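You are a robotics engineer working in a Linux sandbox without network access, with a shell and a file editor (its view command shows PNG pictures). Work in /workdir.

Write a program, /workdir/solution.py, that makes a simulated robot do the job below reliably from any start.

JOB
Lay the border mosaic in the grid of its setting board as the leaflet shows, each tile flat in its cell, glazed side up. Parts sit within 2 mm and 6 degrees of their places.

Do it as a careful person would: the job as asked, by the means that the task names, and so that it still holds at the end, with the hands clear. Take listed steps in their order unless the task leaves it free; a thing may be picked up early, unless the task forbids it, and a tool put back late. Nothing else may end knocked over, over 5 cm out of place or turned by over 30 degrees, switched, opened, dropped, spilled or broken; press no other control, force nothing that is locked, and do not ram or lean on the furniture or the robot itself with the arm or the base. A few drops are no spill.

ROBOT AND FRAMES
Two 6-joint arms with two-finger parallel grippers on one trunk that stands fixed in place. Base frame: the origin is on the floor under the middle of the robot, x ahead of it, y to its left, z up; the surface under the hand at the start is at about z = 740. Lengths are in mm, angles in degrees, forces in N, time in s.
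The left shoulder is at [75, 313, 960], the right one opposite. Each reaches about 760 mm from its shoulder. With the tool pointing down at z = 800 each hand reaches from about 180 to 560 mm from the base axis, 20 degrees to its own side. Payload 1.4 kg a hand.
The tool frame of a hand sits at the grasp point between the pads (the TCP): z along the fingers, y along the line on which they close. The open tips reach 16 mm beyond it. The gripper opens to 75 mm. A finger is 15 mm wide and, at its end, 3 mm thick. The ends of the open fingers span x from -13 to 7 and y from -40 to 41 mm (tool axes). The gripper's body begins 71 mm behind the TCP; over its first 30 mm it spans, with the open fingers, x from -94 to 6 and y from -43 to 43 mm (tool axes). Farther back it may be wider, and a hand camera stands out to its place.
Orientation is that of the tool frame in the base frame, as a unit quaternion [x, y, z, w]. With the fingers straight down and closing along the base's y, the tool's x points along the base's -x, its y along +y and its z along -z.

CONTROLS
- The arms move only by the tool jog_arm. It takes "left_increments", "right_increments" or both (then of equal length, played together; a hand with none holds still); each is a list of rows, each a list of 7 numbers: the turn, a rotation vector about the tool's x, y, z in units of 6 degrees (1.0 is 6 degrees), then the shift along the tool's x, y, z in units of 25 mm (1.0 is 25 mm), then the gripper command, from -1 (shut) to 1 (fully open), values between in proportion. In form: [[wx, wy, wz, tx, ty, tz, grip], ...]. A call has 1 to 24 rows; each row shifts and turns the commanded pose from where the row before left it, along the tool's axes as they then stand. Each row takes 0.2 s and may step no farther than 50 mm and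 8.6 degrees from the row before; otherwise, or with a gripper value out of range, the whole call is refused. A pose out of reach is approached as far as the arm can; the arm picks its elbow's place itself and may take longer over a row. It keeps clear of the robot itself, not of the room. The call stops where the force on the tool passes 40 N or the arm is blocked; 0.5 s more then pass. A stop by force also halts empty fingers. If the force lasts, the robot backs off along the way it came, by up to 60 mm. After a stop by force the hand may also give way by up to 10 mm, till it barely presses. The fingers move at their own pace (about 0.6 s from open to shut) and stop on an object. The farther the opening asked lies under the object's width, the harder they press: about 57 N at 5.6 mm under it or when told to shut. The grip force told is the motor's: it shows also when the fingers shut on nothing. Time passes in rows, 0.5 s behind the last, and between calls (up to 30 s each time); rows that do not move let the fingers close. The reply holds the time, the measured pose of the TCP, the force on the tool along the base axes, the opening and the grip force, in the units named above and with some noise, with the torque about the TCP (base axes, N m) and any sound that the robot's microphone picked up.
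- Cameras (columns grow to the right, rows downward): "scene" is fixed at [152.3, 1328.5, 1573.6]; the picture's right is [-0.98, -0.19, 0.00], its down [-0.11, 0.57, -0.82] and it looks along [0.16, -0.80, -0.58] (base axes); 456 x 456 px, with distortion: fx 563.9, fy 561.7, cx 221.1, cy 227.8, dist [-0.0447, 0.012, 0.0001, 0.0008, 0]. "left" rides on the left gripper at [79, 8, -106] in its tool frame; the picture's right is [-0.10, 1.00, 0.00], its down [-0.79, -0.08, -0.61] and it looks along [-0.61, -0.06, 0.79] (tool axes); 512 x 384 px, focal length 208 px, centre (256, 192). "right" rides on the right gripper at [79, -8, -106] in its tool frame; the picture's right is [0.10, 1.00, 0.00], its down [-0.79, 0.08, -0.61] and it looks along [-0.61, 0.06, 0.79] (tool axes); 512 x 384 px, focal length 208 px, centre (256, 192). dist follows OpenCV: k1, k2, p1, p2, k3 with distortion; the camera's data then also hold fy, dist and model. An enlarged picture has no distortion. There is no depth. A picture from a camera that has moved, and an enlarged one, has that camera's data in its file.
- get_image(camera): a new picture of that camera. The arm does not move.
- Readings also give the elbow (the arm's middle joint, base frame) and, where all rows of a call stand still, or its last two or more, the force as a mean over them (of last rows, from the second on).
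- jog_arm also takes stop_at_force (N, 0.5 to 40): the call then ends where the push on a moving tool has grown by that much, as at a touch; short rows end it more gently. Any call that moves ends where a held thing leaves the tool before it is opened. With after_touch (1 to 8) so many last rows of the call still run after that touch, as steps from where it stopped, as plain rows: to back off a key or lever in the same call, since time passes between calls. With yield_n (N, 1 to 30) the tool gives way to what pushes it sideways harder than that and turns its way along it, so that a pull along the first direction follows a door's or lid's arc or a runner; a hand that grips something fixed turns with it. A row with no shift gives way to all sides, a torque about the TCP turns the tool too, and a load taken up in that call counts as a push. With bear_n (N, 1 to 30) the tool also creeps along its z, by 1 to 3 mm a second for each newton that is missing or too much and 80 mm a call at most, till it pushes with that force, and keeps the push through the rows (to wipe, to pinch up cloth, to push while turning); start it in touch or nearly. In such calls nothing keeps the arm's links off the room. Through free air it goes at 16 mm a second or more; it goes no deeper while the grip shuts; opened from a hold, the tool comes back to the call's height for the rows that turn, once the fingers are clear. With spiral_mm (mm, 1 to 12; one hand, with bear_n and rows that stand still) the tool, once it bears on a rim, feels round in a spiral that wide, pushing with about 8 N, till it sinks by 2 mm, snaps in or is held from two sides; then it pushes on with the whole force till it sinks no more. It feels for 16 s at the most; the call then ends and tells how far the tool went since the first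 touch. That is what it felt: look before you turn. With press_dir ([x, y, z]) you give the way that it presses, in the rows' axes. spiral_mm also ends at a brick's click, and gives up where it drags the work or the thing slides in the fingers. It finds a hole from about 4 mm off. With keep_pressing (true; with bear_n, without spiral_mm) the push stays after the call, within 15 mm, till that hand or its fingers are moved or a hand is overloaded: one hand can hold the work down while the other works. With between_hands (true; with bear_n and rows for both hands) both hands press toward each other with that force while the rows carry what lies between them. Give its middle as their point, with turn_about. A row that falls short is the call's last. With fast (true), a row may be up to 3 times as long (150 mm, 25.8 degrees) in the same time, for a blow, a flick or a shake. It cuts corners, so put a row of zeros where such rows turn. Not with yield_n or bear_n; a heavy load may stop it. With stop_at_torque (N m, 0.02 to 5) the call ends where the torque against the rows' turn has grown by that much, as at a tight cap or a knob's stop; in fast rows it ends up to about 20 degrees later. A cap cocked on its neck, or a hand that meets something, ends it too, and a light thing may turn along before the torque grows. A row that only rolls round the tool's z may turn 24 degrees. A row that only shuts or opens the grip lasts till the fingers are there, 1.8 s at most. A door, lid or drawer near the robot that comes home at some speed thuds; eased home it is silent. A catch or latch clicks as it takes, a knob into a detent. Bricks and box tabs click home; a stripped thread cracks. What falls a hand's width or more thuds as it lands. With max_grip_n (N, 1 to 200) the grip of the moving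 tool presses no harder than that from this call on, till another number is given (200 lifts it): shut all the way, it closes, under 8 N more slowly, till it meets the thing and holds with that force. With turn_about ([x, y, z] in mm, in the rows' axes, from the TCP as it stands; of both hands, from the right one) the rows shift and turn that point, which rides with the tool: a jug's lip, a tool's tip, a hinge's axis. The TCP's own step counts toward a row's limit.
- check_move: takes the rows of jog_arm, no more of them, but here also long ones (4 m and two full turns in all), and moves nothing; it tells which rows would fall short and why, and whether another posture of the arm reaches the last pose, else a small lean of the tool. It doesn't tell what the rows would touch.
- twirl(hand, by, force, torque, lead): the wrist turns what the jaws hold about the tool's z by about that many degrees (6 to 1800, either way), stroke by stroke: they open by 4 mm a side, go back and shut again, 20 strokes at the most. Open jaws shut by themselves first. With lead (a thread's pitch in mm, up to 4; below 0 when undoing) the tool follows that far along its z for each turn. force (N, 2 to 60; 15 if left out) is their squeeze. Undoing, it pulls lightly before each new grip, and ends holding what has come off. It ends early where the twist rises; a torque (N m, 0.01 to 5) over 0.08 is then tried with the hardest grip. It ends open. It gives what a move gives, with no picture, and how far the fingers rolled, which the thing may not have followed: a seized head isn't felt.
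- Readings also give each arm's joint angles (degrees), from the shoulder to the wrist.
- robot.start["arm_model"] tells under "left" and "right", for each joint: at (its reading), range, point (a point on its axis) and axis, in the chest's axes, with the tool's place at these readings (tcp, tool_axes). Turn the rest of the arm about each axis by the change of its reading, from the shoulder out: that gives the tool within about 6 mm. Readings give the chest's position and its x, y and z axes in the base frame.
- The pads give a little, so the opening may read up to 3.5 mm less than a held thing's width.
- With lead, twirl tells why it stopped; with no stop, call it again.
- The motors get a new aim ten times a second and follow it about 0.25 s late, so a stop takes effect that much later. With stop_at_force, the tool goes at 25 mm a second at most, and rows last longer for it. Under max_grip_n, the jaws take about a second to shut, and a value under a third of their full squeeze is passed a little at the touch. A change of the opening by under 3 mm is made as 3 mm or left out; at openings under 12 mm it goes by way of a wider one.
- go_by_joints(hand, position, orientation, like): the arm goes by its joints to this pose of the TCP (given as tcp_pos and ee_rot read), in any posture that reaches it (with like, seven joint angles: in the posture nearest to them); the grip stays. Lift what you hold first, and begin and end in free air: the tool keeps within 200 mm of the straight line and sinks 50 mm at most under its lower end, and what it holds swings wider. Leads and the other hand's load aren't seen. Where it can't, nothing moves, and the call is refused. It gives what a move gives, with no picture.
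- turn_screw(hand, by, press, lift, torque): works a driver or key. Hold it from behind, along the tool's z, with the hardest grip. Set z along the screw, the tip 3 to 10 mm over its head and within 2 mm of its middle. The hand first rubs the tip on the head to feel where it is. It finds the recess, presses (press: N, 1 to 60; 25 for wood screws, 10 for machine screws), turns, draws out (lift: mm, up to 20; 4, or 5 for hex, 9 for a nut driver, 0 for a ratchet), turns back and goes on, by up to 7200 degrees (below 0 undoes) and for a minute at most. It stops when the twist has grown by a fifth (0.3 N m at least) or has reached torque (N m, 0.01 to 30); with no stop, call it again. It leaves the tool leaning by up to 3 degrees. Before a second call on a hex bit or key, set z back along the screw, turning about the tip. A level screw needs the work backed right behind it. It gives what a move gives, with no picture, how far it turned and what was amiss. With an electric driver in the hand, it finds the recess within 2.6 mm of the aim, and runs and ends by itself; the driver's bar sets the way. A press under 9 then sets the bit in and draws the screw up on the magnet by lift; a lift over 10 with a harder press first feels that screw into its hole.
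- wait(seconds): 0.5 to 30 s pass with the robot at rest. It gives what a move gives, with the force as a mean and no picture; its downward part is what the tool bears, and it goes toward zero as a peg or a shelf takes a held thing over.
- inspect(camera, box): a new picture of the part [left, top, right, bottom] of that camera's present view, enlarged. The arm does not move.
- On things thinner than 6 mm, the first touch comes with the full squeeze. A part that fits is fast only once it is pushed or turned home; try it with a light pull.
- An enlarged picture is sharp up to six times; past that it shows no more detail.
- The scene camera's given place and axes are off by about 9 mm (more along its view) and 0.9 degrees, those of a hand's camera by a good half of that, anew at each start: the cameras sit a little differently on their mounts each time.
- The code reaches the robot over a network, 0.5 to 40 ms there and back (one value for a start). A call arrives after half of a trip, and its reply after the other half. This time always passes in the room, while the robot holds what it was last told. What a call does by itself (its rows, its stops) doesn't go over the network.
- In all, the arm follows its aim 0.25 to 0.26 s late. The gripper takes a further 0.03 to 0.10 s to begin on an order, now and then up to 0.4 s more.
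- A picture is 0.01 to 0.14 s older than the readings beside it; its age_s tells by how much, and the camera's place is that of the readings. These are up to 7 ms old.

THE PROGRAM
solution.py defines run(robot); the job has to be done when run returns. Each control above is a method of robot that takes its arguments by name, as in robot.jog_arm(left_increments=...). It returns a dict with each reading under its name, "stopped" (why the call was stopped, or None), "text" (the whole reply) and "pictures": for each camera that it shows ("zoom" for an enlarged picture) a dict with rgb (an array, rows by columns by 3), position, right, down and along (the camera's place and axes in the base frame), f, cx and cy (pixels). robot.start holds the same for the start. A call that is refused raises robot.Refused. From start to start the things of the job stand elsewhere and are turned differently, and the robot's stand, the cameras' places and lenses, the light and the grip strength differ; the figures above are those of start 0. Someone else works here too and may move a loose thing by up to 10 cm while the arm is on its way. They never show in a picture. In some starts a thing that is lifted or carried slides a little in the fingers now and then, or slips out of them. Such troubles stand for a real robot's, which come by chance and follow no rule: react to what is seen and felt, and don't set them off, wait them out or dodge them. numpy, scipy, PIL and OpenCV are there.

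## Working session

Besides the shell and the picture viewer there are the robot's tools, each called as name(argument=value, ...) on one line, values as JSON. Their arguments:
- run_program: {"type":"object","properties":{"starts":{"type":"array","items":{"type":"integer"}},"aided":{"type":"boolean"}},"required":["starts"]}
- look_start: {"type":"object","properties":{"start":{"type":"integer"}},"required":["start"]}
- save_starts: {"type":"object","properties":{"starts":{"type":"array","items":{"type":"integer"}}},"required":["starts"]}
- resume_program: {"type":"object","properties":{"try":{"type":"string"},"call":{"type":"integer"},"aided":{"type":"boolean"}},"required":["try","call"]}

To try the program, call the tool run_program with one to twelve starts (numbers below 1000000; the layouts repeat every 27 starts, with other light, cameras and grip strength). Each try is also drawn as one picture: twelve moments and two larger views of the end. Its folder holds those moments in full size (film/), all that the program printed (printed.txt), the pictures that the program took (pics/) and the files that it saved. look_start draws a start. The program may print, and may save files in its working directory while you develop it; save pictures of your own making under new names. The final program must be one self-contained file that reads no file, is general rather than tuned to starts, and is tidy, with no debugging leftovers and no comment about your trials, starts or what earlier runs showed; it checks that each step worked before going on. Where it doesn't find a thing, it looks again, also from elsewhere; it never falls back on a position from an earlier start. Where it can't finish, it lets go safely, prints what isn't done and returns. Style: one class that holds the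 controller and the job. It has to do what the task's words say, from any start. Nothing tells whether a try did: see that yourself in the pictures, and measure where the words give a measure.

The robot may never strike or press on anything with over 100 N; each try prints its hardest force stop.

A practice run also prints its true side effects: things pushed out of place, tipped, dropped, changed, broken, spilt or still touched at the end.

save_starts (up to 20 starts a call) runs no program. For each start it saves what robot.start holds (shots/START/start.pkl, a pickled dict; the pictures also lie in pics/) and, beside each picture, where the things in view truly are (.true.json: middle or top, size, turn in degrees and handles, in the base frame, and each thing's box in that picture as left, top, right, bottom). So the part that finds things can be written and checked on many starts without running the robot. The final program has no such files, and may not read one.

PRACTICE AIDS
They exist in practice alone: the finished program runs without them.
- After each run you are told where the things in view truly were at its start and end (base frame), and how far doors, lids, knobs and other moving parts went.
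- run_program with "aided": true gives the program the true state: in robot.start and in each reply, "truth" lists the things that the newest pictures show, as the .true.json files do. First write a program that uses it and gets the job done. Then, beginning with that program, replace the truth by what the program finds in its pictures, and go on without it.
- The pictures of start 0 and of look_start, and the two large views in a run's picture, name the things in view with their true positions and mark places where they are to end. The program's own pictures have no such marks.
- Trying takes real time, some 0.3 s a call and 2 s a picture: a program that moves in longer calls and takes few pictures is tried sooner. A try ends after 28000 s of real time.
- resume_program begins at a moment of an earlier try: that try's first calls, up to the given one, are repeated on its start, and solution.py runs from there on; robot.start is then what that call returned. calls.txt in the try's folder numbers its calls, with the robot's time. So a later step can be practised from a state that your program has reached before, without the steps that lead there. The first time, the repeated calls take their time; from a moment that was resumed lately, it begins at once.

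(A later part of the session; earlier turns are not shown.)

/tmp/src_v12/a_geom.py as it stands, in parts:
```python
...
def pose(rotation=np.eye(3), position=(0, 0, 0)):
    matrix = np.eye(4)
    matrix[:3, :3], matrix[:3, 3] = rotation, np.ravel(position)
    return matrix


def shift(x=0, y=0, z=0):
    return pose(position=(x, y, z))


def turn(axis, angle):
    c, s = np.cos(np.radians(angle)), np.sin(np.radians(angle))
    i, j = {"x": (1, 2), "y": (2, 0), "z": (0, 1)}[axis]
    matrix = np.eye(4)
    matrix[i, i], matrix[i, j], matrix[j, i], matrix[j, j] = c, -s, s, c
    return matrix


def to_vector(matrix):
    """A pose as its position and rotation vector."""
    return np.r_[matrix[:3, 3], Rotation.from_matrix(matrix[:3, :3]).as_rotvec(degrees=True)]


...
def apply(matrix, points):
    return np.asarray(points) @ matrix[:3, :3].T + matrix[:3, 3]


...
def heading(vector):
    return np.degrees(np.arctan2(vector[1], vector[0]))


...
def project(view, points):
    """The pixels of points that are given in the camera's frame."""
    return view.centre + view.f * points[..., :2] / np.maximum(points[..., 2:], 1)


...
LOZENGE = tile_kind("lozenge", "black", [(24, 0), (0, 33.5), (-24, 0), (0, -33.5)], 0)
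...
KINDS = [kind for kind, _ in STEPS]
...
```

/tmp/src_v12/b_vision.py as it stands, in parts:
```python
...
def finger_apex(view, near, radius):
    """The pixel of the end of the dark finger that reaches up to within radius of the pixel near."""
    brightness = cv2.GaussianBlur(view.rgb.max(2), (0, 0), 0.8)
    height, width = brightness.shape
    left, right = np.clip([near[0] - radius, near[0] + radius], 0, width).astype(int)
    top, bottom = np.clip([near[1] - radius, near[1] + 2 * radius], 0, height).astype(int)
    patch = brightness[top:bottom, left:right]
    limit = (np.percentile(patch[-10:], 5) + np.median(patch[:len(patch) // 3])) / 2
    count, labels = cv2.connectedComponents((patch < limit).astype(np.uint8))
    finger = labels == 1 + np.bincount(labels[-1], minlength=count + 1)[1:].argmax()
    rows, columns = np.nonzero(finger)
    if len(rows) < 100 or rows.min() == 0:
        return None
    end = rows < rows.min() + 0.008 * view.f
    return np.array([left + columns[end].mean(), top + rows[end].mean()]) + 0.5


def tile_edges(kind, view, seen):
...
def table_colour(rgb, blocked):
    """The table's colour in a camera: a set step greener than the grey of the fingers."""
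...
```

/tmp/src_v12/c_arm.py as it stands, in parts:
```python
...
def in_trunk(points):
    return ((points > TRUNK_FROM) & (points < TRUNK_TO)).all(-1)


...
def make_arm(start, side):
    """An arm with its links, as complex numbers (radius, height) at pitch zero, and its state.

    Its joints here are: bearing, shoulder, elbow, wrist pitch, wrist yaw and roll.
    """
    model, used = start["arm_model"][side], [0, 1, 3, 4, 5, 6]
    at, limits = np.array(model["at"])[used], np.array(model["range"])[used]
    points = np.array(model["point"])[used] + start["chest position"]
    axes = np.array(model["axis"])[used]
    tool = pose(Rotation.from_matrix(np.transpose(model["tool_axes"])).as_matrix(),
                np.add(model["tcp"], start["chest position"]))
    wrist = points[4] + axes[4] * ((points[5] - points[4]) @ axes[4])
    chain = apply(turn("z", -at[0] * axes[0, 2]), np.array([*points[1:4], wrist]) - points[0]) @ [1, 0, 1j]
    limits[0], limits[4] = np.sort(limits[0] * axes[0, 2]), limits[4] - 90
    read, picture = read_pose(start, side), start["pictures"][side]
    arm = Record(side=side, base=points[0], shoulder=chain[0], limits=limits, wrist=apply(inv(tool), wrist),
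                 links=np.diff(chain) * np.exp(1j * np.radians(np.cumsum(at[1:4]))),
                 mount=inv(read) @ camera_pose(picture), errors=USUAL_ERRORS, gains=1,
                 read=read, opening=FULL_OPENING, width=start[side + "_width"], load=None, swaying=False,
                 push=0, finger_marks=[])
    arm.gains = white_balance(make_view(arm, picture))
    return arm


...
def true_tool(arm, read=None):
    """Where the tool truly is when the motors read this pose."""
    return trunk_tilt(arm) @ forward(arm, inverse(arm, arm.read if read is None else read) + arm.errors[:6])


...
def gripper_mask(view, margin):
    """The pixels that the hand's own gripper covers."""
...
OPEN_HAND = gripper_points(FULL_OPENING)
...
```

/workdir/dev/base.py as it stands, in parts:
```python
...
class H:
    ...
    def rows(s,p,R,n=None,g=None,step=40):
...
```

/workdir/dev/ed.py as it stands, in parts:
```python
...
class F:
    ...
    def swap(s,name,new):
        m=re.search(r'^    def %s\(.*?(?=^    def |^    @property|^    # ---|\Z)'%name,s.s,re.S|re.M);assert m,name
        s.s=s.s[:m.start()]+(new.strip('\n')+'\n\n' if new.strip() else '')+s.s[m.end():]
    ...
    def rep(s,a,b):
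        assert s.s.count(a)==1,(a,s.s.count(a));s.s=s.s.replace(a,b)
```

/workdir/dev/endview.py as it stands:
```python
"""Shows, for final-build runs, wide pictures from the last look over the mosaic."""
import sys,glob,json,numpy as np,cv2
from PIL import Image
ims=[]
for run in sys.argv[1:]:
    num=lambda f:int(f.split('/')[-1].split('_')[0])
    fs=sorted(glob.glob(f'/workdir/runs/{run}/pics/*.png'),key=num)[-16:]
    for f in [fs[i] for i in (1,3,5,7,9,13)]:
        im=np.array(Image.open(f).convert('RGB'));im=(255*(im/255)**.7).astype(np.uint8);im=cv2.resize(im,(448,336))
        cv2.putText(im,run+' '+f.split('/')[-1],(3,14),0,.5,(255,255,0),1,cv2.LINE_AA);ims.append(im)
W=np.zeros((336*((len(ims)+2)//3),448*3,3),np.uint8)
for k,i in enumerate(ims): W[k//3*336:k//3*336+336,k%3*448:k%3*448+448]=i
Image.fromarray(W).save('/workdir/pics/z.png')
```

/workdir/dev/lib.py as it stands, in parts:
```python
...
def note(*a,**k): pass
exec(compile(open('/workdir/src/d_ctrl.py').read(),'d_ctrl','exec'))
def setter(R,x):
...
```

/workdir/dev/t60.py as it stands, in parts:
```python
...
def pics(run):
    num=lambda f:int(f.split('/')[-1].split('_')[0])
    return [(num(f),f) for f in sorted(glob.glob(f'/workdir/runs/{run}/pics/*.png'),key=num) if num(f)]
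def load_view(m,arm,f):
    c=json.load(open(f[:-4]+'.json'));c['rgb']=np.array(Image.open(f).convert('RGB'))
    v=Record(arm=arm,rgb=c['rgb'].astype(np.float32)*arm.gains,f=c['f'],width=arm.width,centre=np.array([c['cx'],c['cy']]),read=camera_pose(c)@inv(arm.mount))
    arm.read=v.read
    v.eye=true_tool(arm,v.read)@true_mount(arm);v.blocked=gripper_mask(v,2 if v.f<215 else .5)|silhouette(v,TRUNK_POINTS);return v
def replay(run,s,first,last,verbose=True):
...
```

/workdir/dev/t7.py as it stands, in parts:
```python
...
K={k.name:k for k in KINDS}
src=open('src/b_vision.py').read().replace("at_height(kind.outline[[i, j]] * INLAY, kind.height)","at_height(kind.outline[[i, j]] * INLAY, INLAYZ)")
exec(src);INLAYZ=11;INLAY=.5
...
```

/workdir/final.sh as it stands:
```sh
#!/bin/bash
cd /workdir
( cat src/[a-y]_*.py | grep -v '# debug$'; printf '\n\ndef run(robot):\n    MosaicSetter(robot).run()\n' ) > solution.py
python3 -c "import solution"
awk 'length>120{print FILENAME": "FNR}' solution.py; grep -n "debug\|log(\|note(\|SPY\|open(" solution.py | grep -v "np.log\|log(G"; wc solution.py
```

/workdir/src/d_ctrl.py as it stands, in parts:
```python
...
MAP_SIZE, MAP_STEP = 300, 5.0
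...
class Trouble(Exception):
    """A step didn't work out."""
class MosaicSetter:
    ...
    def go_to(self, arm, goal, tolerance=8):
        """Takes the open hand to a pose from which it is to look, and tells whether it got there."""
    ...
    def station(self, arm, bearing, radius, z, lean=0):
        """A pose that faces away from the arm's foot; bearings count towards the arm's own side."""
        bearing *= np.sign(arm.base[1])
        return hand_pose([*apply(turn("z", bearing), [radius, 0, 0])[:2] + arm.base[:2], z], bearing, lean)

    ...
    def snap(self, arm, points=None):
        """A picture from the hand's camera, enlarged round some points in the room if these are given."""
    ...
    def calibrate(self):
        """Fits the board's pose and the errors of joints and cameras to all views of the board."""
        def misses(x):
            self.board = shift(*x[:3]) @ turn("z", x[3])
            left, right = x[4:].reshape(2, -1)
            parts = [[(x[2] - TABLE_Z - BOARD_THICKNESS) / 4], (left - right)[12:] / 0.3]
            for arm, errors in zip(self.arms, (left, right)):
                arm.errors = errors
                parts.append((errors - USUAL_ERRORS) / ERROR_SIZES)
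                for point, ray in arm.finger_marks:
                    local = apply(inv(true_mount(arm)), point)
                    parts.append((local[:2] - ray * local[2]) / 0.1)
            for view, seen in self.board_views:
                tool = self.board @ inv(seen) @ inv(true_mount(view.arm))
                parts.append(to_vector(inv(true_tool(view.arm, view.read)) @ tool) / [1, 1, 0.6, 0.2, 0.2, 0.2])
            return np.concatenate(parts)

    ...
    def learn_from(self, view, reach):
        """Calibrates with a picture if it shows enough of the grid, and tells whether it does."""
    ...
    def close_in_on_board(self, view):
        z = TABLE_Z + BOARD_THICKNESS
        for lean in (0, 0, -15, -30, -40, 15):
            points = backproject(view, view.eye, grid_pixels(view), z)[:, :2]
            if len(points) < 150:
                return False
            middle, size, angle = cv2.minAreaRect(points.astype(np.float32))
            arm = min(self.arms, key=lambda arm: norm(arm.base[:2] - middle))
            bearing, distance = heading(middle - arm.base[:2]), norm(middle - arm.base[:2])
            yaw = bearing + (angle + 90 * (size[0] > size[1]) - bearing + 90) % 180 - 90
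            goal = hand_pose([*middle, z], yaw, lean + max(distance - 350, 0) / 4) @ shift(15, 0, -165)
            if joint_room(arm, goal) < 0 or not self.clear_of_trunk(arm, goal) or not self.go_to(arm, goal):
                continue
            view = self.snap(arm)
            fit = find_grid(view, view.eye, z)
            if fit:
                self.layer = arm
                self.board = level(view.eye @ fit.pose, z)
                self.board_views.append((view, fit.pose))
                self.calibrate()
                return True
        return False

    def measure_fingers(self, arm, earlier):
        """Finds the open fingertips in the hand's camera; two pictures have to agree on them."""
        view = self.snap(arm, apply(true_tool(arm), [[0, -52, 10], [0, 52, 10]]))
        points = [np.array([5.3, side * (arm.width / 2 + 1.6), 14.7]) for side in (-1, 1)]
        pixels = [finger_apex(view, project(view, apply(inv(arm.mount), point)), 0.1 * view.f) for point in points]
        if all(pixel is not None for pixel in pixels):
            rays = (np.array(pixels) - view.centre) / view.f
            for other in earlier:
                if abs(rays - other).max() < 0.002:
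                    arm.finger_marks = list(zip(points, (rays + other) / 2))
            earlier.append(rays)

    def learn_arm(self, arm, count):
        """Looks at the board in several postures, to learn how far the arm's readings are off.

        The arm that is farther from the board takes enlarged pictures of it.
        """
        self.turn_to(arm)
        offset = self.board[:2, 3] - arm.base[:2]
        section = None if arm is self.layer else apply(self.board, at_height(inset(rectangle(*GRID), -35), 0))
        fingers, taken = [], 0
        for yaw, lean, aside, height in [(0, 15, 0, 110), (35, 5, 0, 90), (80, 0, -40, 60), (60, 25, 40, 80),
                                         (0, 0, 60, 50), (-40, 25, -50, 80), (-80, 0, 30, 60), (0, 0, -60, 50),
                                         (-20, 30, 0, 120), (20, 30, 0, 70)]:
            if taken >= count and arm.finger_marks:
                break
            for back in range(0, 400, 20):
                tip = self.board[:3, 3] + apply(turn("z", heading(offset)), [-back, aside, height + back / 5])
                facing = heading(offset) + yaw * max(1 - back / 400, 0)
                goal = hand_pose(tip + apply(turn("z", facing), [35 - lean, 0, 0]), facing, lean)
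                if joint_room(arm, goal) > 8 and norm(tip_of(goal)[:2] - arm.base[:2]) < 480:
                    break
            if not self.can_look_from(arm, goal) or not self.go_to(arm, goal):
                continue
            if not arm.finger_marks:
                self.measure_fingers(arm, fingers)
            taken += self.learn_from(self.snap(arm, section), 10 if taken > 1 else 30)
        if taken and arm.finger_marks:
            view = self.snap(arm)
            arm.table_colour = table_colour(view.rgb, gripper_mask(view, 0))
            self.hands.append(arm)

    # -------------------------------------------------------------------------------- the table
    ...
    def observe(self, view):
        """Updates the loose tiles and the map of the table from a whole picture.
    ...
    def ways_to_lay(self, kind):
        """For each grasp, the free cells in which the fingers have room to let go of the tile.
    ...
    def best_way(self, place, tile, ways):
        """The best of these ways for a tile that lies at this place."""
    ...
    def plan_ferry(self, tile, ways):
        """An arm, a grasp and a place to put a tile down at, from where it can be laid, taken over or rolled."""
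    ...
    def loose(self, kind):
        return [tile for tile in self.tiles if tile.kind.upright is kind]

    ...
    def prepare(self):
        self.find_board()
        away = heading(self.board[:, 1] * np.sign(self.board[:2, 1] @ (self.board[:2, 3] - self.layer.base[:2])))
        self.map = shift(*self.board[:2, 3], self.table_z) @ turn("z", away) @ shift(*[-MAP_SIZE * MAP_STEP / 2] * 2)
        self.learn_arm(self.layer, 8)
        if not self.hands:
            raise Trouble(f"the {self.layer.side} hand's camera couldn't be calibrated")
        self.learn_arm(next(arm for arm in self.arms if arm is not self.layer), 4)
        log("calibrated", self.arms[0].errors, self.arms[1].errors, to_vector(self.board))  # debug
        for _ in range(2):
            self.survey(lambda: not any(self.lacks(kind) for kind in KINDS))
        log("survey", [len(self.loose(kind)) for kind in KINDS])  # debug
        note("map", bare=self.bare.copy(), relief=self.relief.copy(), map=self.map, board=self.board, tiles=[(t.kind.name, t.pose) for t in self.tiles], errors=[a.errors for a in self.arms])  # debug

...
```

View /workdir/pics/z.png

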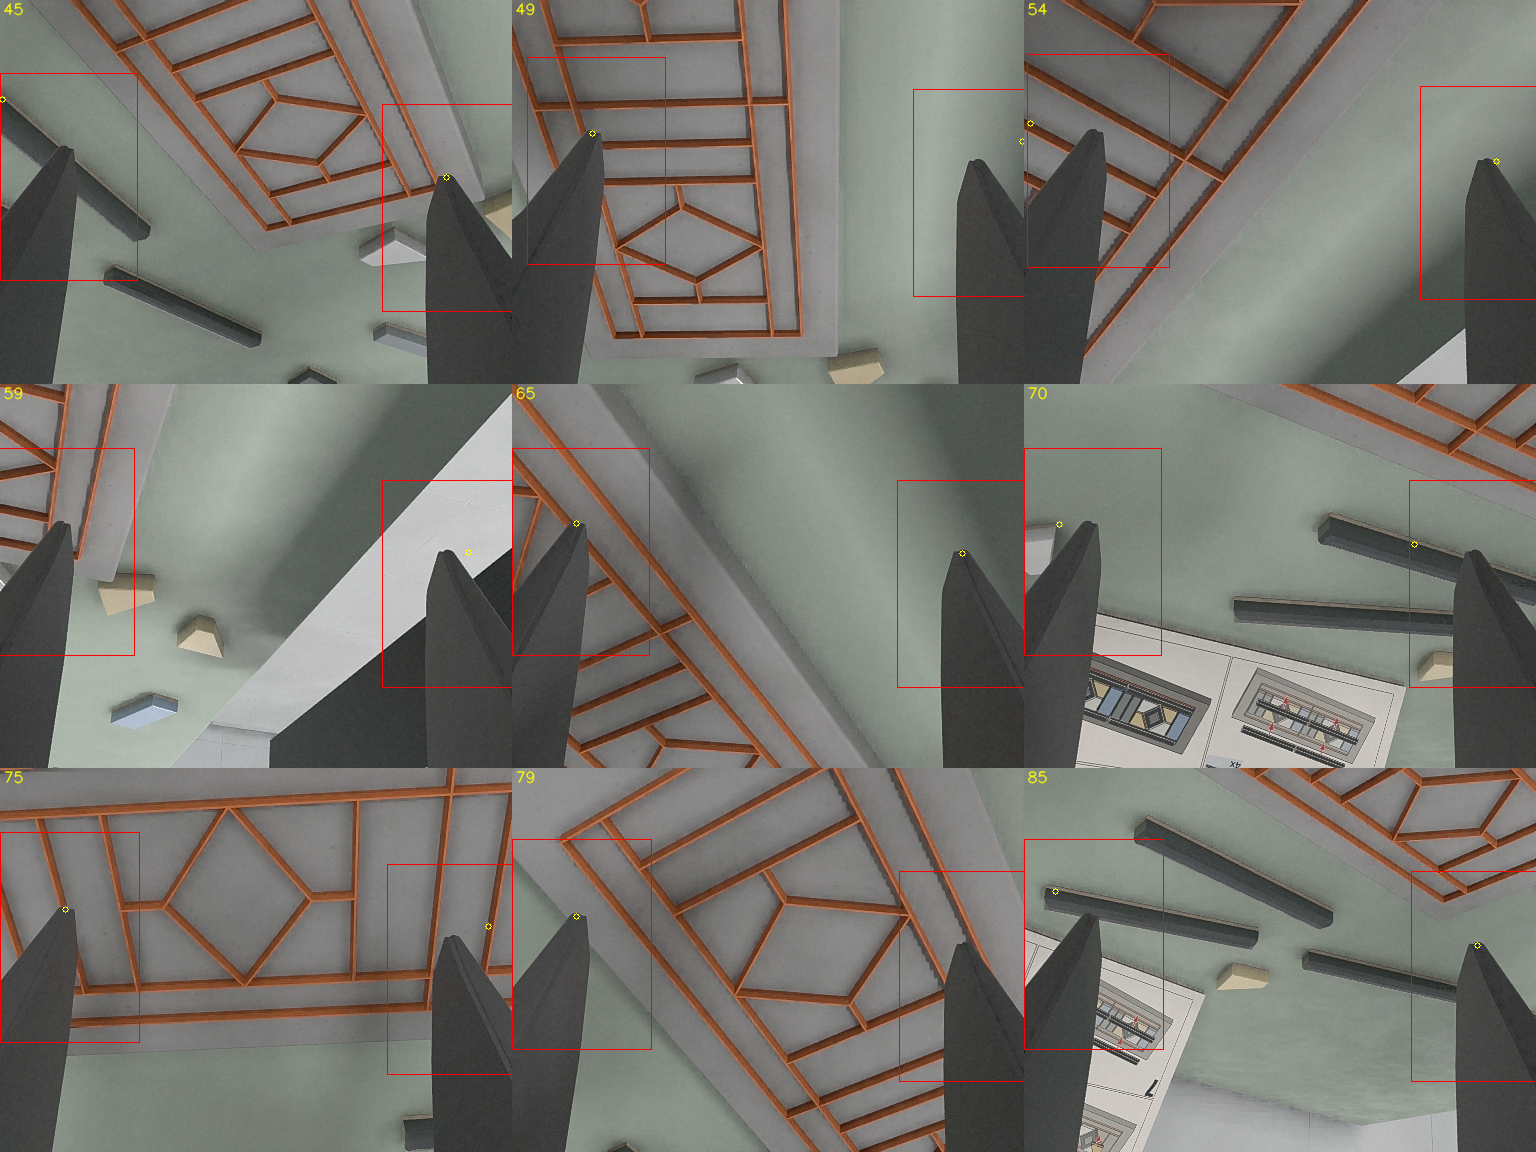

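```bash
cd /workdir; cat > /tmp/ed4.py <<'E'
exec(open('dev/ed.py').read())
with F('src/b_vision.py') as f:
    f.rep('''    end = rows < rows.min() + 0.008 * view.f
    return''','''    end = rows < rows.min() + 0.008 * view.f
    if columns[end].min() == 0 or columns[end].max() == patch.shape[1] - 1:
        return None
    return''')
with F('src/c_arm.py') as f:
    f.rep("finger_marks=[]","finger_marks={}")
with F('src/d_ctrl.py') as f:
    f.rep("for point, ray in arm.finger_marks:","for point, ray in arm.finger_marks.values():")
    f.swap('measure_fingers','''    def measure_fingers(self, arm, earlier):
        """Finds the open fingertips in the hand's camera; two pictures have to agree on each of them."""
        view = self.snap(arm, apply(true_tool(arm), [[0, -52, 10], [0, 52, 10]]))
        for side in {-1, 1} - set(arm.finger_marks):
            point = np.array([5.3, side * (arm.width / 2 + 1.6), 14.7])
            pixel = finger_apex(view, project(view, apply(inv(arm.mount), point)), 0.1 * view.f)
            if pixel is not None:
                ray = (pixel - view.centre) / view.f
                for other in earlier:
                    if abs(ray - other).max() < 0.002:
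                        arm.finger_marks[side] = point, (ray + other) / 2
                earlier.append(ray)
''')
    f.rep("if taken >= count and arm.finger_marks:","if taken >= count and len(arm.finger_marks) == 2:")
    f.rep("            if not arm.finger_marks:\n","            if len(arm.finger_marks) < 2:\n")
    f.rep('''        if taken and arm.finger_marks:
            view = self.snap(arm)
            arm.table_colour = table_colour(view.rgb, gripper_mask(view, 0))
            self.hands.append(arm)
''','''        view = self.snap(arm)
        arm.table_colour = table_colour(view.rgb, gripper_mask(view, 0))
        for radius, bearing in product((330, 420), (0, 25, 50, -25, 75)):
            if len(arm.finger_marks) < 2 and self.go_to(arm, self.station(arm, bearing, radius, 880)):
                self.measure_fingers(arm, fingers)
        self.calibrate()
        self.hands.append(arm)
''')
    f.rep('''        if not self.hands:
            raise Trouble(f"the {self.layer.side} hand's camera couldn't be calibrated")
''','')
E
python3 /tmp/ed4.py; grep -n "self.hands" src/d_ctrl.py; grep -n "def table_colour" -A22 src/b_vision.py; sed -n '/def surfaces/,/def raise_relief/p' src/d_ctrl.py; python3 dev/t60.py 043_start19 19 8 92
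```

```text
24:        self.hands, self.board_views = [], []
272:        self.hands.append(arm)
351:        for arm in sorted(self.hands, key=lambda arm: norm(arm.read[:2, 3] - self.board[:2, 3])):
363:        for arm, y in product(self.hands, (400, 240, 80)):
503:        return min(self.hands, key=lambda arm: norm(point - arm.base))
607:        picks = [(arm, grasp) for grasp, arm in product(grasps, self.hands)
611:        for (gap, choice), arm in product(wishes, sorted(self.hands, key=lambda arm: arm is not self.layer)):
623:        for (grasp, tipped), arm in product(tipping_grasps(tile.kind), self.hands):
313:def table_colour(rgb, blocked):
314-    """The table's colour in a camera: a set step greener than the grey of the fingers."""
315-    colours = log_colours(rgb, 1.5)
316-    guess = np.median(colours[blocked > 0], axis=0) + [0.09, 0.10, 0]
317-    for _ in range(3):
318-        alike = (norm(colours[..., :2] - guess[:2], axis=2) < 0.04) & (blocked == 0)
319-        guess = np.median(colours[alike], axis=0) if alike.sum() > 2000 else guess
320-    return guess
321-
322-
323-def local_level(view, brightness, ground):
324-    """The brightness of the ground round each pixel."""
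325-    usual = np.median(brightness[ground]) if ground.any() else 0
326-    lit = np.dstack([ground * (brightness - usual), ground]).astype(np.float32)
327-    small = cv2.resize(lit, None, fx=0.125, fy=0.125, interpolation=cv2.INTER_AREA)
328-    light, weight = cv2.resize(cv2.GaussianBlur(small, (0, 0), view.f / 80), ground.shape[::-1]).transpose(2, 0, 1)
329-    return usual + light / (weight + 0.01)
330-
331-
332-def classify(view, board, faces):
333-    """A mask for each kind of surface; on the board, the light is gauged by the faces that are known to be there."""
334-    colours = log_colours(view.rgb, 0.7 * np.sqrt(view.f / 208)) - view.arm.table_colour.astype(np.float32)
335-    misfits = {name: (colours[..., 0] - a) ** 2 + (colours[..., 1] - b) ** 2 for name, (a, b, _, _) in SURFACES.items()}
    def surfaces(self, view):
        board = self.board_pixels(view, 0, 0)
        faces = {"board": board.copy()}
        for kind, place in self.known_tiles():
            faces["board"] &= ~cover(view, kind, place, 2)
        for cell in self.cells:
            if cell.tile is not None and cell.kind.colour in GAUGES:
                top = at_height(inset(cell.kind.outline, 3), cell.kind.height)
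                face = silhouette(view, apply(self.board @ cell.tile, top))
                faces[cell.kind.colour] = faces.get(cell.kind.colour, False) | face
        return classify(view, board, faces)

    def forget(self, tile):
        self.tiles = [other for other in self.tiles if other is not tile]

    def lose(self, tile):
        """Notes that a tile has to be searched for round the place where it was."""
        self.forget(tile)
        self.lost.append((tile.kind.upright, tile.pose[:3, 3]))

    def observe(self, view):
        """Updates the loose tiles and the map of the table from a whole picture.

        A tile's range is the distance from which it was seen; a stray, measured from close by, has none.
        """
        def rivals(tile, new):
            return overlap(tile, new) > 100 or tile.kind is new.kind and norm(tile.pose[:2, 3] - new.pose[:2, 3]) < 25

        def outdated(tile):
            if share_in_view(view, tile) < 1 or norm(tile.pose[:3, 3] - view.eye[:3, 3]) > min(1.1 * tile.range, 400):
                return False
            body = cover(view, tile.kind, tile.pose, 0)
            return masks["table"][body].mean() > 0.5 or any(rivals(tile, new) for new in found)

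        masks = self.surfaces(view)
        found = find_tiles(view, masks, self.board_pixels(view, 4), self.table_z)
        self.tiles = [tile for tile in self.tiles if not outdated(tile)]
        earlier, known = self.tiles[:], masks["table"].copy()
        for new in found:
            known |= cover(view, new.kind, new.pose, 6)
            others = [tile for tile in earlier if rivals(tile, new)]
            if all(tile.range > 1.05 * new.range for tile in others):
                for tile in others:
                    self.forget(tile)
                self.tiles.append(new)
        self.bare |= from_above(view, known, self.map, self.bare.shape, MAP_STEP) > 0.9
        self.raise_relief()
        note("observe", view=view, found=[(t.kind.name, t.pose, t.score, t.colour) for t in found])  # debug

    def raise_relief(self):
13 left True (np.int64(580), np.float64(0.97), array([ 0.72,  2.77,  0.32,  0.3 ,  0.24, -0.03])) 726 227 False
17 left True (np.int64(711), np.float64(0.98), array([ 0.  , -0.96, -0.49,  0.21,  0.01,  0.14])) 726 215 True
21 left True (np.int64(573), np.float64(0.87), array([-0.92, -1.19, -0.03, -0.16, -0.01,  0.02])) 726 195 True
24 left True (np.int64(449), np.float64(0.97), array([-0.41,  0.35, -0.23,  0.08,  0.21, -0.11])) 726 173 True
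28 left True (np.int64(596), np.float64(0.98), array([-0.09, -0.54,  0.16,  0.01,  0.13,  0.07])) 726 185 True
31 left True (np.int64(399), np.float64(0.95), array([ 2.74, -0.19,  0.31,  0.16, -0.3 , -0.03])) 726 177 True
35 left True (np.int64(532), np.float64(0.91), array([ 0.2 , -1.77,  0.47, -0.15,  0.3 , -0.19])) 726 192 True
39 left True (np.int64(525), np.float64(0.96), array([-0.67,  0.32,  0.42,  0.02, -0.08,  0.14])) 726 183 True
40 left True (np.int64(525), np.float64(0.96), array([-0.58,  0.1 ,  0.24, -0.03, -0.06,  0.13])) 726 183 TrueTraceback (most recent call last):
  File "/workdir/dev/t60.py", line 26, in <module>
    m,out=replay(sys.argv[1],sys.argv[2],int(sys.argv[3]),int(sys.argv[4]))
          ~~~~~~^^^^^^^^^^^^^^^^^^^^^^^^^^^^^^^^^^^^^^^^^^^^^^^^^^^^^^^^^^^
  File "/workdir/dev/t60.py", line 14, in replay
    zoom='zoom' in f;side=(P[i+1][1] if zoom else f).split('_')[-1][:-4];arm=A[side];v=load_view(m,arm,f)
                                                                             ~^^^^^^
KeyError: 'zoom'
```

```bash
cd /workdir; cat > /tmp/h.py <<'E'
__name__='x';exec(open('/workdir/dev/t60.py').read())
run='043_start19';F=dict(pics(run))
m,out=replay(run,19,8,40,False);del m.snap
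arm=m.arms[1];fing=[];taken=0
for a,b in ((45,46),(49,50),(54,55),(59,60),(65,66),(70,71)):
    v=load_view(m,arm,F[a]);m.snap=lambda *x:v
    if len(arm.finger_marks)<2: m.measure_fingers(arm,fing)
    v=load_view(m,arm,F[b]);ok=m.learn_from(v,10 if taken>1 else 30);taken+=ok
    print(a,ok,{k:(r*1000).round(1) for k,(p,r) in arm.finger_marks.items()})
m.calibrate();print(m.arms[0].errors,m.arms[1].errors,to_vector(m.board))
L=m.arms[0];v=load_view(m,L,F[40]);L.table_colour=table_colour(v.rgb,gripper_mask(v,0))
v=load_view(m,arm,F[71]);print(L.table_colour,table_colour(v.rgb,gripper_mask(v,0)))
m.hands=m.arms[:]
away = heading(m.board[:, 1] * np.sign(m.board[:2, 1] @ (m.board[:2, 3] - m.layer.base[:2])))
m.map = shift(*m.board[:2, 3], m.table_z) @ turn("z", away) @ shift(*[-MAP_SIZE * MAP_STEP / 2] * 2)
for n,f in pics(run):
    if 97<=n<=190 and 'left' in f: m.observe(load_view(m,L,f));print(n,[len(m.loose(k)) for k in KINDS],end=' ')
print()
def cot(arm,tool):
    x,y,_=apply(tool,arm.wrist)
    if not (x>200 or abs(y)>480): return False
    return not in_trunk(np.r_[apply(tool,OPEN_HAND[:-4]),apply(shift(z=20)@tool,OPEN_HAND[:-4])]).any()
m.clear_of_trunk=cot
for t in m.tiles:
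    if t.kind.upright in (LOZENGE,) or t.pose[1,3]<-100:
        ways=m.ways_to_lay(t.kind.upright);w=m.best_way(t.pose,t,ways);p=None if w else m.plan_ferry(t,ways)
        print(t.kind.name,t.pose[:2,3].round(),'way' if w else p and (p[0].side,p[2][:2,3].round()))
E
time python3 /tmp/h.py; python3 dev/endview.py 043_start18 043_start18
```

```text
45 True {}
49 True {}
54 True {}
59 True {}
65 True {1: array([267.3, -70.9]), -1: array([-282.9, -112.8])}
70 True {1: array([267.3, -70.9]), -1: array([-282.9, -112.8])}
[ 2.01  1.    0.58  1.38 -0.85  1.55 -3.92 -0.12  5.27 -0.   -0.15  0.35 -0.02 -1.32] [ 2.06  0.44  0.71 -2.94 -1.27  1.53  0.43 -1.   -0.54  0.02  0.17  0.33  0.   -1.36] [354.07 156.61 763.96   0.     0.   -88.22]
[0.09 0.11 4.57] [0.08 0.1  4.76]
97 [0, 0, 1, 0, 0, 3] 101 [1, 2, 1, 1, 1, 3] 104 [1, 2, 2, 1, 1, 3] 108 [2, 3, 2, 1, 2, 3] 112 [2, 4, 2, 2, 2, 3] 115 [2, 4, 2, 2, 2, 4] 119 [2, 4, 2, 2, 2, 4] 122 [2, 4, 2, 2, 2, 4] 126 [2, 4, 2, 2, 2, 4] 130 [2, 4, 3, 2, 2, 4] 136 [2, 4, 3, 2, 2, 4] 141 [2, 4, 3, 2, 3, 4] 145 [2, 4, 3, 2, 3, 4] 150 [2, 4, 3, 2, 3, 4] 153 [2, 4, 3, 2, 3, 4] 157 [2, 4, 3, 2, 3, 4] 160 [2, 4, 4, 2, 3, 4] 163 [2, 4, 4, 2, 3, 4] 167 [2, 4, 4, 2, 3, 4] 172 [2, 4, 4, 2, 3, 4] 176 [2, 4, 4, 2, 3, 4] 180 [2, 4, 4, 2, 3, 4] 186 [2, 4, 4, 2, 3, 4] 190 [2, 4, 4, 2, 3, 4] 
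white corner [ 545. -137.] ('left', array([321., -65.]))
narrow bar [ 353. -170.] way
pencil [ 455. -126.] way
lozenge [ 261. -269.] ('left', array([ 312., -105.]))
lozenge [471. 563.] way
wide bar [ 228. -179.] way
real	0m25.428s
user	0m25.565s
sys	0m0.314s
```

View /workdir/pics/z.png

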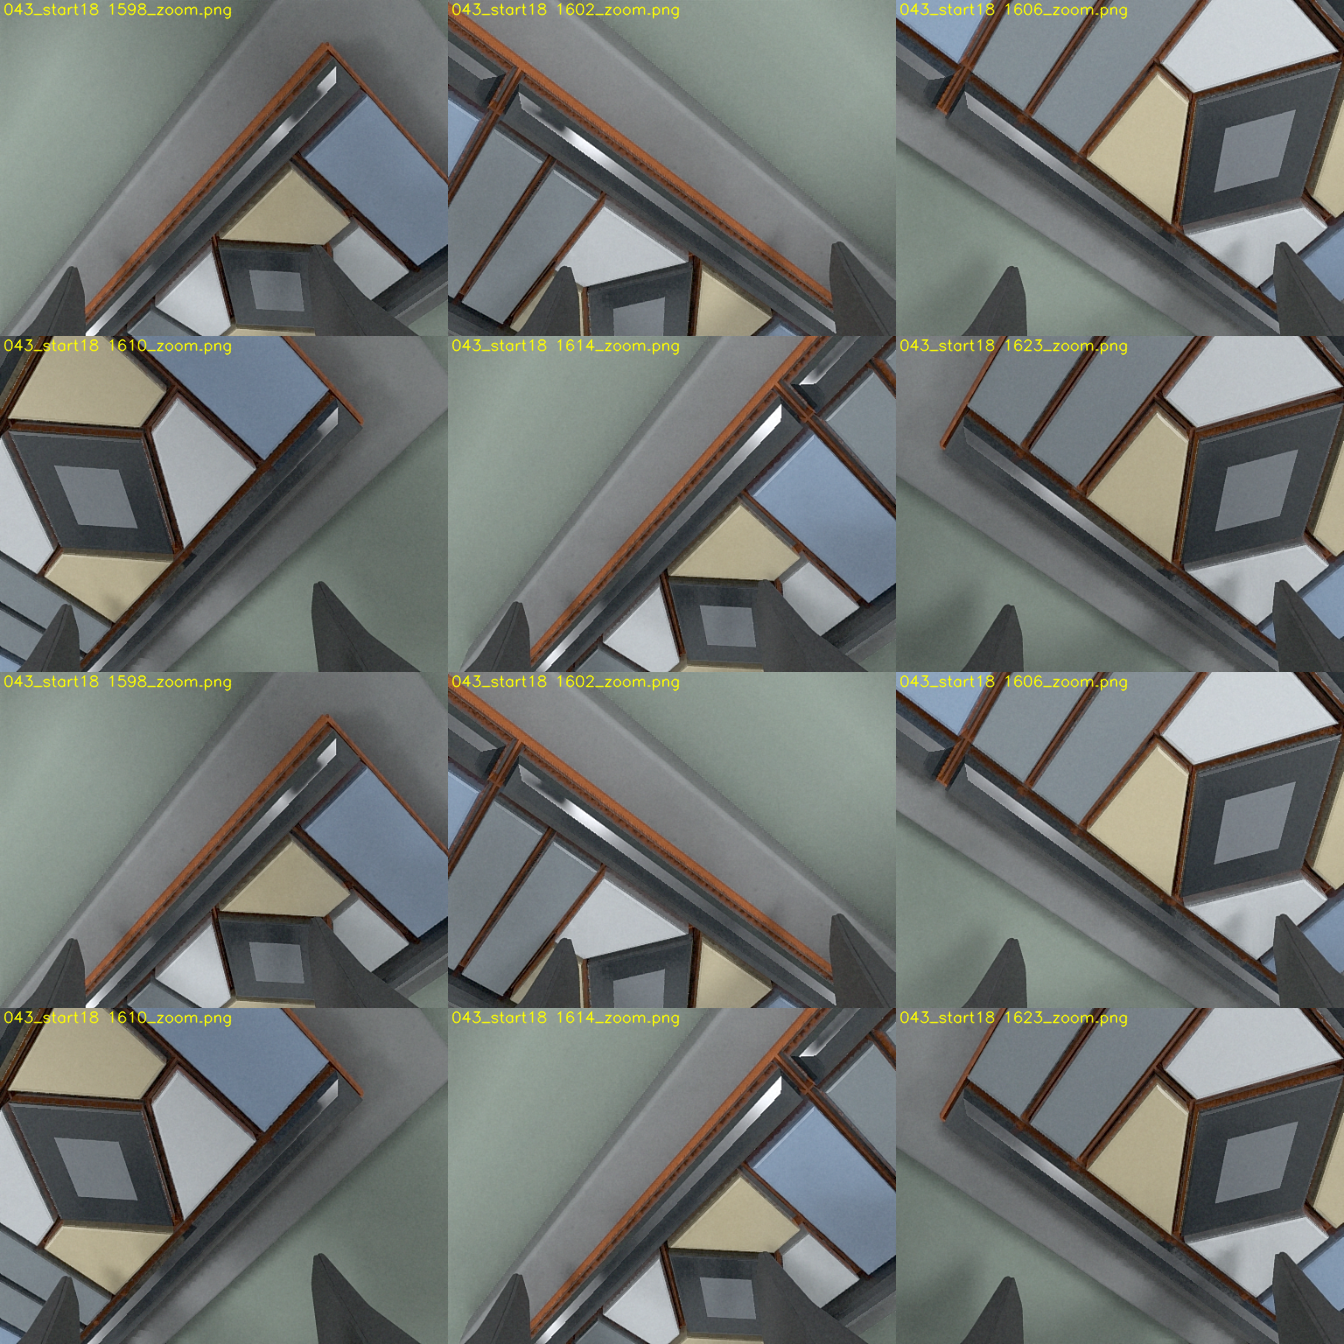

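```bash
cd /workdir; sed -i "s/printf '\\\\n\\\\ndef run/printf '\\\\ndef run/" final.sh; ./final.sh; tail -7 solution.py; sed -n '/def learn_arm/,/self.hands.append/p' solution.py | tail -16; sed -n '/def prepare/,/def lay_all/p' solution.py; cp solution.py /tmp/final_v13.py; cp -r src /tmp/src_v13
```

```text
  2061  13109 108650 solution.py
            with suppress(Trouble, self.robot.Refused):
                self.put_back()
                self.park(arm)


def run(robot):
    MosaicSetter(robot).run()
                facing = heading(offset) + yaw * max(1 - back / 400, 0)
                goal = hand_pose(tip + apply(turn("z", facing), [35 - lean, 0, 0]), facing, lean)
                if joint_room(arm, goal) > 8 and norm(tip_of(goal)[:2] - arm.base[:2]) < 480:
                    break
            if not self.can_look_from(arm, goal) or not self.go_to(arm, goal):
                continue
            if len(arm.finger_marks) < 2:
                self.measure_fingers(arm, fingers)
            taken += self.learn_from(self.snap(arm, section), 10 if taken > 1 else 30)
        view = self.snap(arm)
        arm.table_colour = table_colour(view.rgb, gripper_mask(view, 0))
        for radius, bearing in product((330, 420), (0, 25, 50, -25, 75)):
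            if len(arm.finger_marks) < 2 and self.go_to(arm, self.station(arm, bearing, radius, 880)):
                self.measure_fingers(arm, fingers)
        self.calibrate()
        self.hands.append(arm)
    def prepare(self):
        self.find_board()
        away = heading(self.board[:, 1] * np.sign(self.board[:2, 1] @ (self.board[:2, 3] - self.layer.base[:2])))
        self.map = shift(*self.board[:2, 3], self.table_z) @ turn("z", away) @ shift(*[-MAP_SIZE * MAP_STEP / 2] * 2)
        self.learn_arm(self.layer, 8)
        self.learn_arm(next(arm for arm in self.arms if arm is not self.layer), 4)
        for _ in range(2):
            self.survey(lambda: not any(self.lacks(kind) for kind in KINDS))

    def lay_all(self):
```

run_program(starts=[20,21,22,23])

```text
start 20: the program ran to its end; ended at 1675 s after 1623 calls; force stops 0; side effects: none; picture: runs/045_start20/film.png
truly, at the start (base frame, mm): wide bar tile middle [274.0, 106.0, 745.0], turned -55.0 degrees; lozenge tile middle [519.0, -219.0, 745.0], turned 109.0 degrees; narrow bar tile middle [383.0, 458.0, 745.0], turned 81.0 degrees; narrow bar tile middle [430.0, -269.0, 745.0], turned 19.0 degrees; corner tile middle [521.0, -133.0, 745.0], turned -36.0 degrees; corner tile middle [435.0, -88.0, 745.0], turned 69.0 degrees; corner tile middle [431.0, 374.0, 745.0], turned -94.0 degrees; corner tile middle [362.0, 516.0, 745.0], turned -75.0 degrees; pencil tile middle [643.0, 242.0, 747.0], turned -83.0 degrees; pencil tile middle [271.0, 235.0, 747.0], turned 76.0 degrees; wide bar tile middle [291.0, 398.0, 745.0], turned 47.0 degrees; lozenge tile middle [436.0, 575.0, 745.0], turned 139.0 degrees; narrow bar tile middle [576.0, -351.0, 745.0], turned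 -87.0 degrees; narrow bar tile middle [279.0, -62.0, 745.0], turned -155.0 degrees; corner tile middle [384.0, 697.0, 745.0], turned -172.0 degrees; corner tile middle [523.0, 323.0, 745.0], turned -79.0 degrees
truly, at the end (base frame, mm): wide bar tile middle [408.0, 136.0, 767.0], turned 90.0 degrees; lozenge tile middle [408.0, 86.0, 767.0], turned -90.0 degrees; narrow bar tile middle [407.0, 178.0, 767.0], turned -90.0 degrees; narrow bar tile middle [408.0, 160.0, 767.0], turned -89.0 degrees; corner tile middle [425.0, 105.0, 767.0], turned -91.0 degrees; corner tile middle [391.0, 206.0, 767.0], turned 90.0 degrees; corner tile middle [391.0, 104.0, 767.0], turned 90.0 degrees; corner tile middle [391.0, 245.0, 767.0], turned 90.0 degrees; pencil tile middle [367.0, 80.0, 769.0], turned -90.0 degrees; pencil tile middle [367.0, 220.0, 769.0], turned -90.0 degrees; wide bar tile middle [408.0, 277.0, 767.0], turned -90.0 degrees; lozenge tile middle [408.0, 226.0, 767.0], turned 90.0 degrees; narrow bar tile middle [408.0, 37.0, 767.0], turned -90.0 degrees; narrow bar tile middle [408.0, 18.0, 767.0], turned -90.0 degrees; corner tile middle [391.0, 65.0, 767.0], turned 90.0 degrees; corner tile middle [425.0, 245.0, 767.0], turned -90.0 degrees
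Trying again, as the wide bar isn't where it was.
Trying again, as the pencil isn't where it was.
The mosaic is laid: every tile was seen to be down in its cell.

start 21: the program ran to its end; ended at 873 s after 911 calls; force stops 0; side effects: none; picture: runs/045_start21/film.png
truly, at the start (base frame, mm): wide bar tile middle [304.0, 194.0, 745.0], turned -117.0 degrees; lozenge tile middle [723.0, -241.0, 745.0], turned -7.0 degrees; narrow bar tile middle [500.0, 432.0, 745.0], turned 105.0 degrees; narrow bar tile middle [389.0, -327.0, 745.0], turned 49.0 degrees; corner tile middle [339.0, -190.0, 745.0], turned 75.0 degrees; corner tile middle [387.0, -250.0, 745.0], turned -135.0 degrees; corner tile middle [455.0, 272.0, 745.0], turned -116.0 degrees; corner tile middle [577.0, 389.0, 745.0], turned 171.0 degrees; pencil tile middle [335.0, -61.0, 747.0], turned -60.0 degrees; pencil tile middle [569.0, -34.0, 747.0], turned -76.0 degrees; wide bar tile middle [365.0, 340.0, 745.0], turned -102.0 degrees; lozenge tile middle [671.0, 538.0, 745.0], turned -110.0 degrees; narrow bar tile middle [611.0, 117.0, 745.0], turned -60.0 degrees; narrow bar tile middle [428.0, -171.0, 745.0], turned -76.0 degrees; corner tile middle [678.0, 378.0, 745.0], turned -140.0 degrees; corner tile middle [586.0, 204.0, 745.0], turned 68.0 degrees
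truly, at the end (base frame, mm): lozenge tile middle [458.0, -15.0, 767.0], turned 90.0 degrees; narrow bar tile middle [500.0, 432.0, 745.0], turned 105.0 degrees; narrow bar tile middle [389.0, -327.0, 745.0], turned 49.0 degrees; corner tile middle [475.0, 146.0, 767.0], turned -91.0 degrees; corner tile middle [475.0, 5.0, 767.0], turned -90.0 degrees; corner tile middle [455.0, 272.0, 745.0], turned -116.0 degrees; corner tile middle [577.0, 389.0, 745.0], turned 171.0 degrees; pencil tile middle [335.0, -61.0, 747.0], turned -60.0 degrees; pencil tile middle [569.0, -34.0, 747.0], turned -76.0 degrees; wide bar tile middle [365.0, 340.0, 745.0], turned -102.0 degrees; lozenge tile middle [458.0, 126.0, 767.0], turned -90.0 degrees; narrow bar tile middle [611.0, 117.0, 745.0], turned -60.0 degrees; narrow bar tile middle [428.0, -171.0, 745.0], turned -76.0 degrees; corner tile middle [441.0, -37.0, 769.0], turned 88.0 degrees; corner tile middle [441.0, 107.0, 767.0], turned 90.0 degrees; corner tile middle [543.0, -163.0, 745.0], turned -66.0 degrees
o free cell for a white corner can be reached.
Trying again, as no free cell for a white corner can be reached.
Trying again, as no free cell for a white corner can be reached.
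Trying again, as no free cell for a white corner can be reached.
Trying again, as no free cell for a white corner can be reached.
Trying again, as no free cell for a white corner can be reached.
Trying again, as no free cell for a white corner can be reached.
Trying again, as no free cell for a white corner can be reached.
Trying again, as no free cell for a white corner can be reached.
Trying again, as no free cell for a white corner can be reached.
Trying again, as no free cell for a white corner can be reached.
Trying again, as no free cell for a white corner can be reached.
Trying again, as no free cell for a white corner can be reached.
Trying again, as no free cell for a white corner can be reached.
Trying again, as no free cell for a white corner can be reached.
Trying again, as no free cell for a white corner can be reached.
Trying again, as no free cell for a white corner can be reached.
Trying again, as no free cell for a white corner can be reached.
Trying again, as no free cell for a white corner can be reached.
Trying again, as no free cell for a white corner can be reached.
Trying again, as no free cell for a white corner can be reached.
Trying again, as no free cell for a white corner can be reached.
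Trying again, as no free cell for a white corner can be reached.
Trying again, as no free cell for a white corner can be reached.
Trying again, as no free cell for a white corner can be reached.
Trying again, as no free cell for a white corner can be reached.
Trying again, as no free cell for a white corner can be reached.
Trying again, as no free cell for a white corner can be reached.
Trying again, as no free cell for a white corner can be reached.
Trying again, as no free cell for a white corner can be reached.
Trying again, as no free cell for a white corner can be reached.
Trying again, as no free cell for a white corner can be reached.
Trying again, as no free cell for a white corner can be reached.
Trying again, as no free cell for a white corner can be reached.
Trying again, as no free cell for a white corner can be reached.
Not done, as not every white corner could be laid. Still to be laid: white corner, yellow corner, yellow corner, yellow corner, yellow corner, wide bar, wide bar, narrow bar, narrow bar, narrow bar, narrow bar, pencil, pencil, pencil, pencil.

start 22: the program ran to its end; ended at 1852 s after 1731 calls; force stops 0; side effects: none; picture: runs/045_start22/film.png
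truly, at the start (base frame, mm): wide bar tile middle [284.0, -85.0, 745.0], turned 15.0 degrees; lozenge tile middle [497.0, -119.0, 745.0], turned -81.0 degrees; narrow bar tile middle [260.0, 216.0, 745.0], turned 95.0 degrees; narrow bar tile middle [362.0, -123.0, 745.0], turned 68.0 degrees; corner tile middle [459.0, -271.0, 745.0], turned 143.0 degrees; corner tile middle [550.0, 20.0, 745.0], turned -155.0 degrees; corner tile middle [430.0, 372.0, 745.0], turned -110.0 degrees; corner tile middle [550.0, 549.0, 745.0], turned -80.0 degrees; pencil tile middle [618.0, 10.0, 747.0], turned 91.0 degrees; pencil tile middle [593.0, -146.0, 747.0], turned -105.0 degrees; wide bar tile middle [314.0, 378.0, 745.0], turned -8.0 degrees; lozenge tile middle [424.0, 452.0, 745.0], turned 95.0 degrees; narrow bar tile middle [564.0, -276.0, 745.0], turned -19.0 degrees; narrow bar tile middle [361.0, -225.0, 745.0], turned 44.0 degrees; corner tile middle [534.0, 364.0, 745.0], turned 132.0 degrees; corner tile middle [284.0, 463.0, 745.0], turned 39.0 degrees
truly, at the end (base frame, mm): wide bar tile middle [408.0, 87.0, 767.0], turned 90.0 degrees; lozenge tile middle [408.0, 35.0, 767.0], turned 90.0 degrees; narrow bar tile middle [408.0, 128.0, 767.0], turned -90.0 degrees; narrow bar tile middle [408.0, 109.0, 767.0], turned 90.0 degrees; corner tile middle [391.0, 16.0, 767.0], turned 90.0 degrees; corner tile middle [425.0, 55.0, 767.0], turned -90.0 degrees; corner tile middle [392.0, 196.0, 767.0], turned 90.0 degrees; corner tile middle [425.0, 16.0, 767.0], turned -91.0 degrees; pencil tile middle [449.0, 30.0, 769.0], turned 90.0 degrees; pencil tile middle [367.0, 29.0, 769.0], turned -90.0 degrees; wide bar tile middle [408.0, 227.0, 767.0], turned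 90.0 degrees; lozenge tile middle [408.0, 176.0, 767.0], turned 90.0 degrees; narrow bar tile middle [408.0, -13.0, 767.0], turned -90.0 degrees; narrow bar tile middle [408.0, -31.0, 767.0], turned 90.0 degrees; corner tile middle [425.0, 196.0, 767.0], turned -90.0 degrees; corner tile middle [391.0, 156.0, 767.0], turned 90.0 degrees
Trying again, as the left hand was stopped: stopped in row 1 (left hand): the held thing left the tool; the commanded pose is now the measured one.
Trying again, as a wide bar slipped out of the fingers.
Trying again, as the pencil isn't where it was.
Trying again, as a pencil slipped out of the fingers.
The mosaic is laid: every tile was seen to be down in its cell.

start 23: the program ran to its end; ended at 1646 s after 1633 calls; force stops 0; side effects: none; picture: runs/045_start23/film.png
truly, at the start (base frame, mm): wide bar tile middle [266.0, 149.0, 745.0], turned -33.0 degrees; lozenge tile middle [410.0, -159.0, 745.0], turned -180.0 degrees; narrow bar tile middle [512.0, 471.0, 745.0], turned -135.0 degrees; narrow bar tile middle [505.0, -190.0, 745.0], turned -71.0 degrees; corner tile middle [291.0, -75.0, 745.0], turned 92.0 degrees; corner tile middle [271.0, -254.0, 745.0], turned 81.0 degrees; corner tile middle [455.0, 393.0, 745.0], turned -124.0 degrees; corner tile middle [266.0, 464.0, 745.0], turned 130.0 degrees; pencil tile middle [551.0, 109.0, 747.0], turned -122.0 degrees; pencil tile middle [663.0, 27.0, 747.0], turned -76.0 degrees; wide bar tile middle [294.0, 580.0, 745.0], turned -89.0 degrees; lozenge tile middle [665.0, 558.0, 745.0], turned 25.0 degrees; narrow bar tile middle [516.0, -80.0, 745.0], turned -25.0 degrees; narrow bar tile middle [376.0, -280.0, 745.0], turned 139.0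 degrees; corner tile middle [354.0, 401.0, 745.0], turned -135.0 degrees; corner tile middle [290.0, 321.0, 745.0], turned 156.0 degrees
truly, at the end (base frame, mm): wide bar tile middle [408.0, 137.0, 767.0], turned 90.0 degrees; lozenge tile middle [408.0, 227.0, 767.0], turned -90.0 degrees; narrow bar tile middle [408.0, 18.0, 767.0], turned -89.0 degrees; narrow bar tile middle [408.0, 160.0, 767.0], turned 90.0 degrees; corner tile middle [391.0, 65.0, 767.0], turned 90.0 degrees; corner tile middle [425.0, 105.0, 767.0], turned -90.0 degrees; corner tile middle [391.0, 245.0, 767.0], turned 90.0 degrees; corner tile middle [425.0, 206.0, 767.0], turned -90.0 degrees; pencil tile middle [449.0, 221.0, 769.0], turned 90.0 degrees; pencil tile middle [449.0, 80.0, 769.0], turned 90.0 degrees; wide bar tile middle [408.0, 277.0, 767.0], turned 90.0 degrees; lozenge tile middle [408.0, 85.0, 767.0], turned -90.0 degrees; narrow bar tile middle [408.0, 37.0, 767.0], turned -90.0 degrees; narrow bar tile middle [408.0, 178.0, 767.0], turned -90.0 degrees; corner tile middle [425.0, 246.0, 767.0], turned -91.0 degrees; corner tile middle [391.0, 206.0, 767.0], turned 90.0 degrees
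Trying again, as the lozenge isn't where it was.
The mosaic is laid: every tile was seen to be down in its cell.
```

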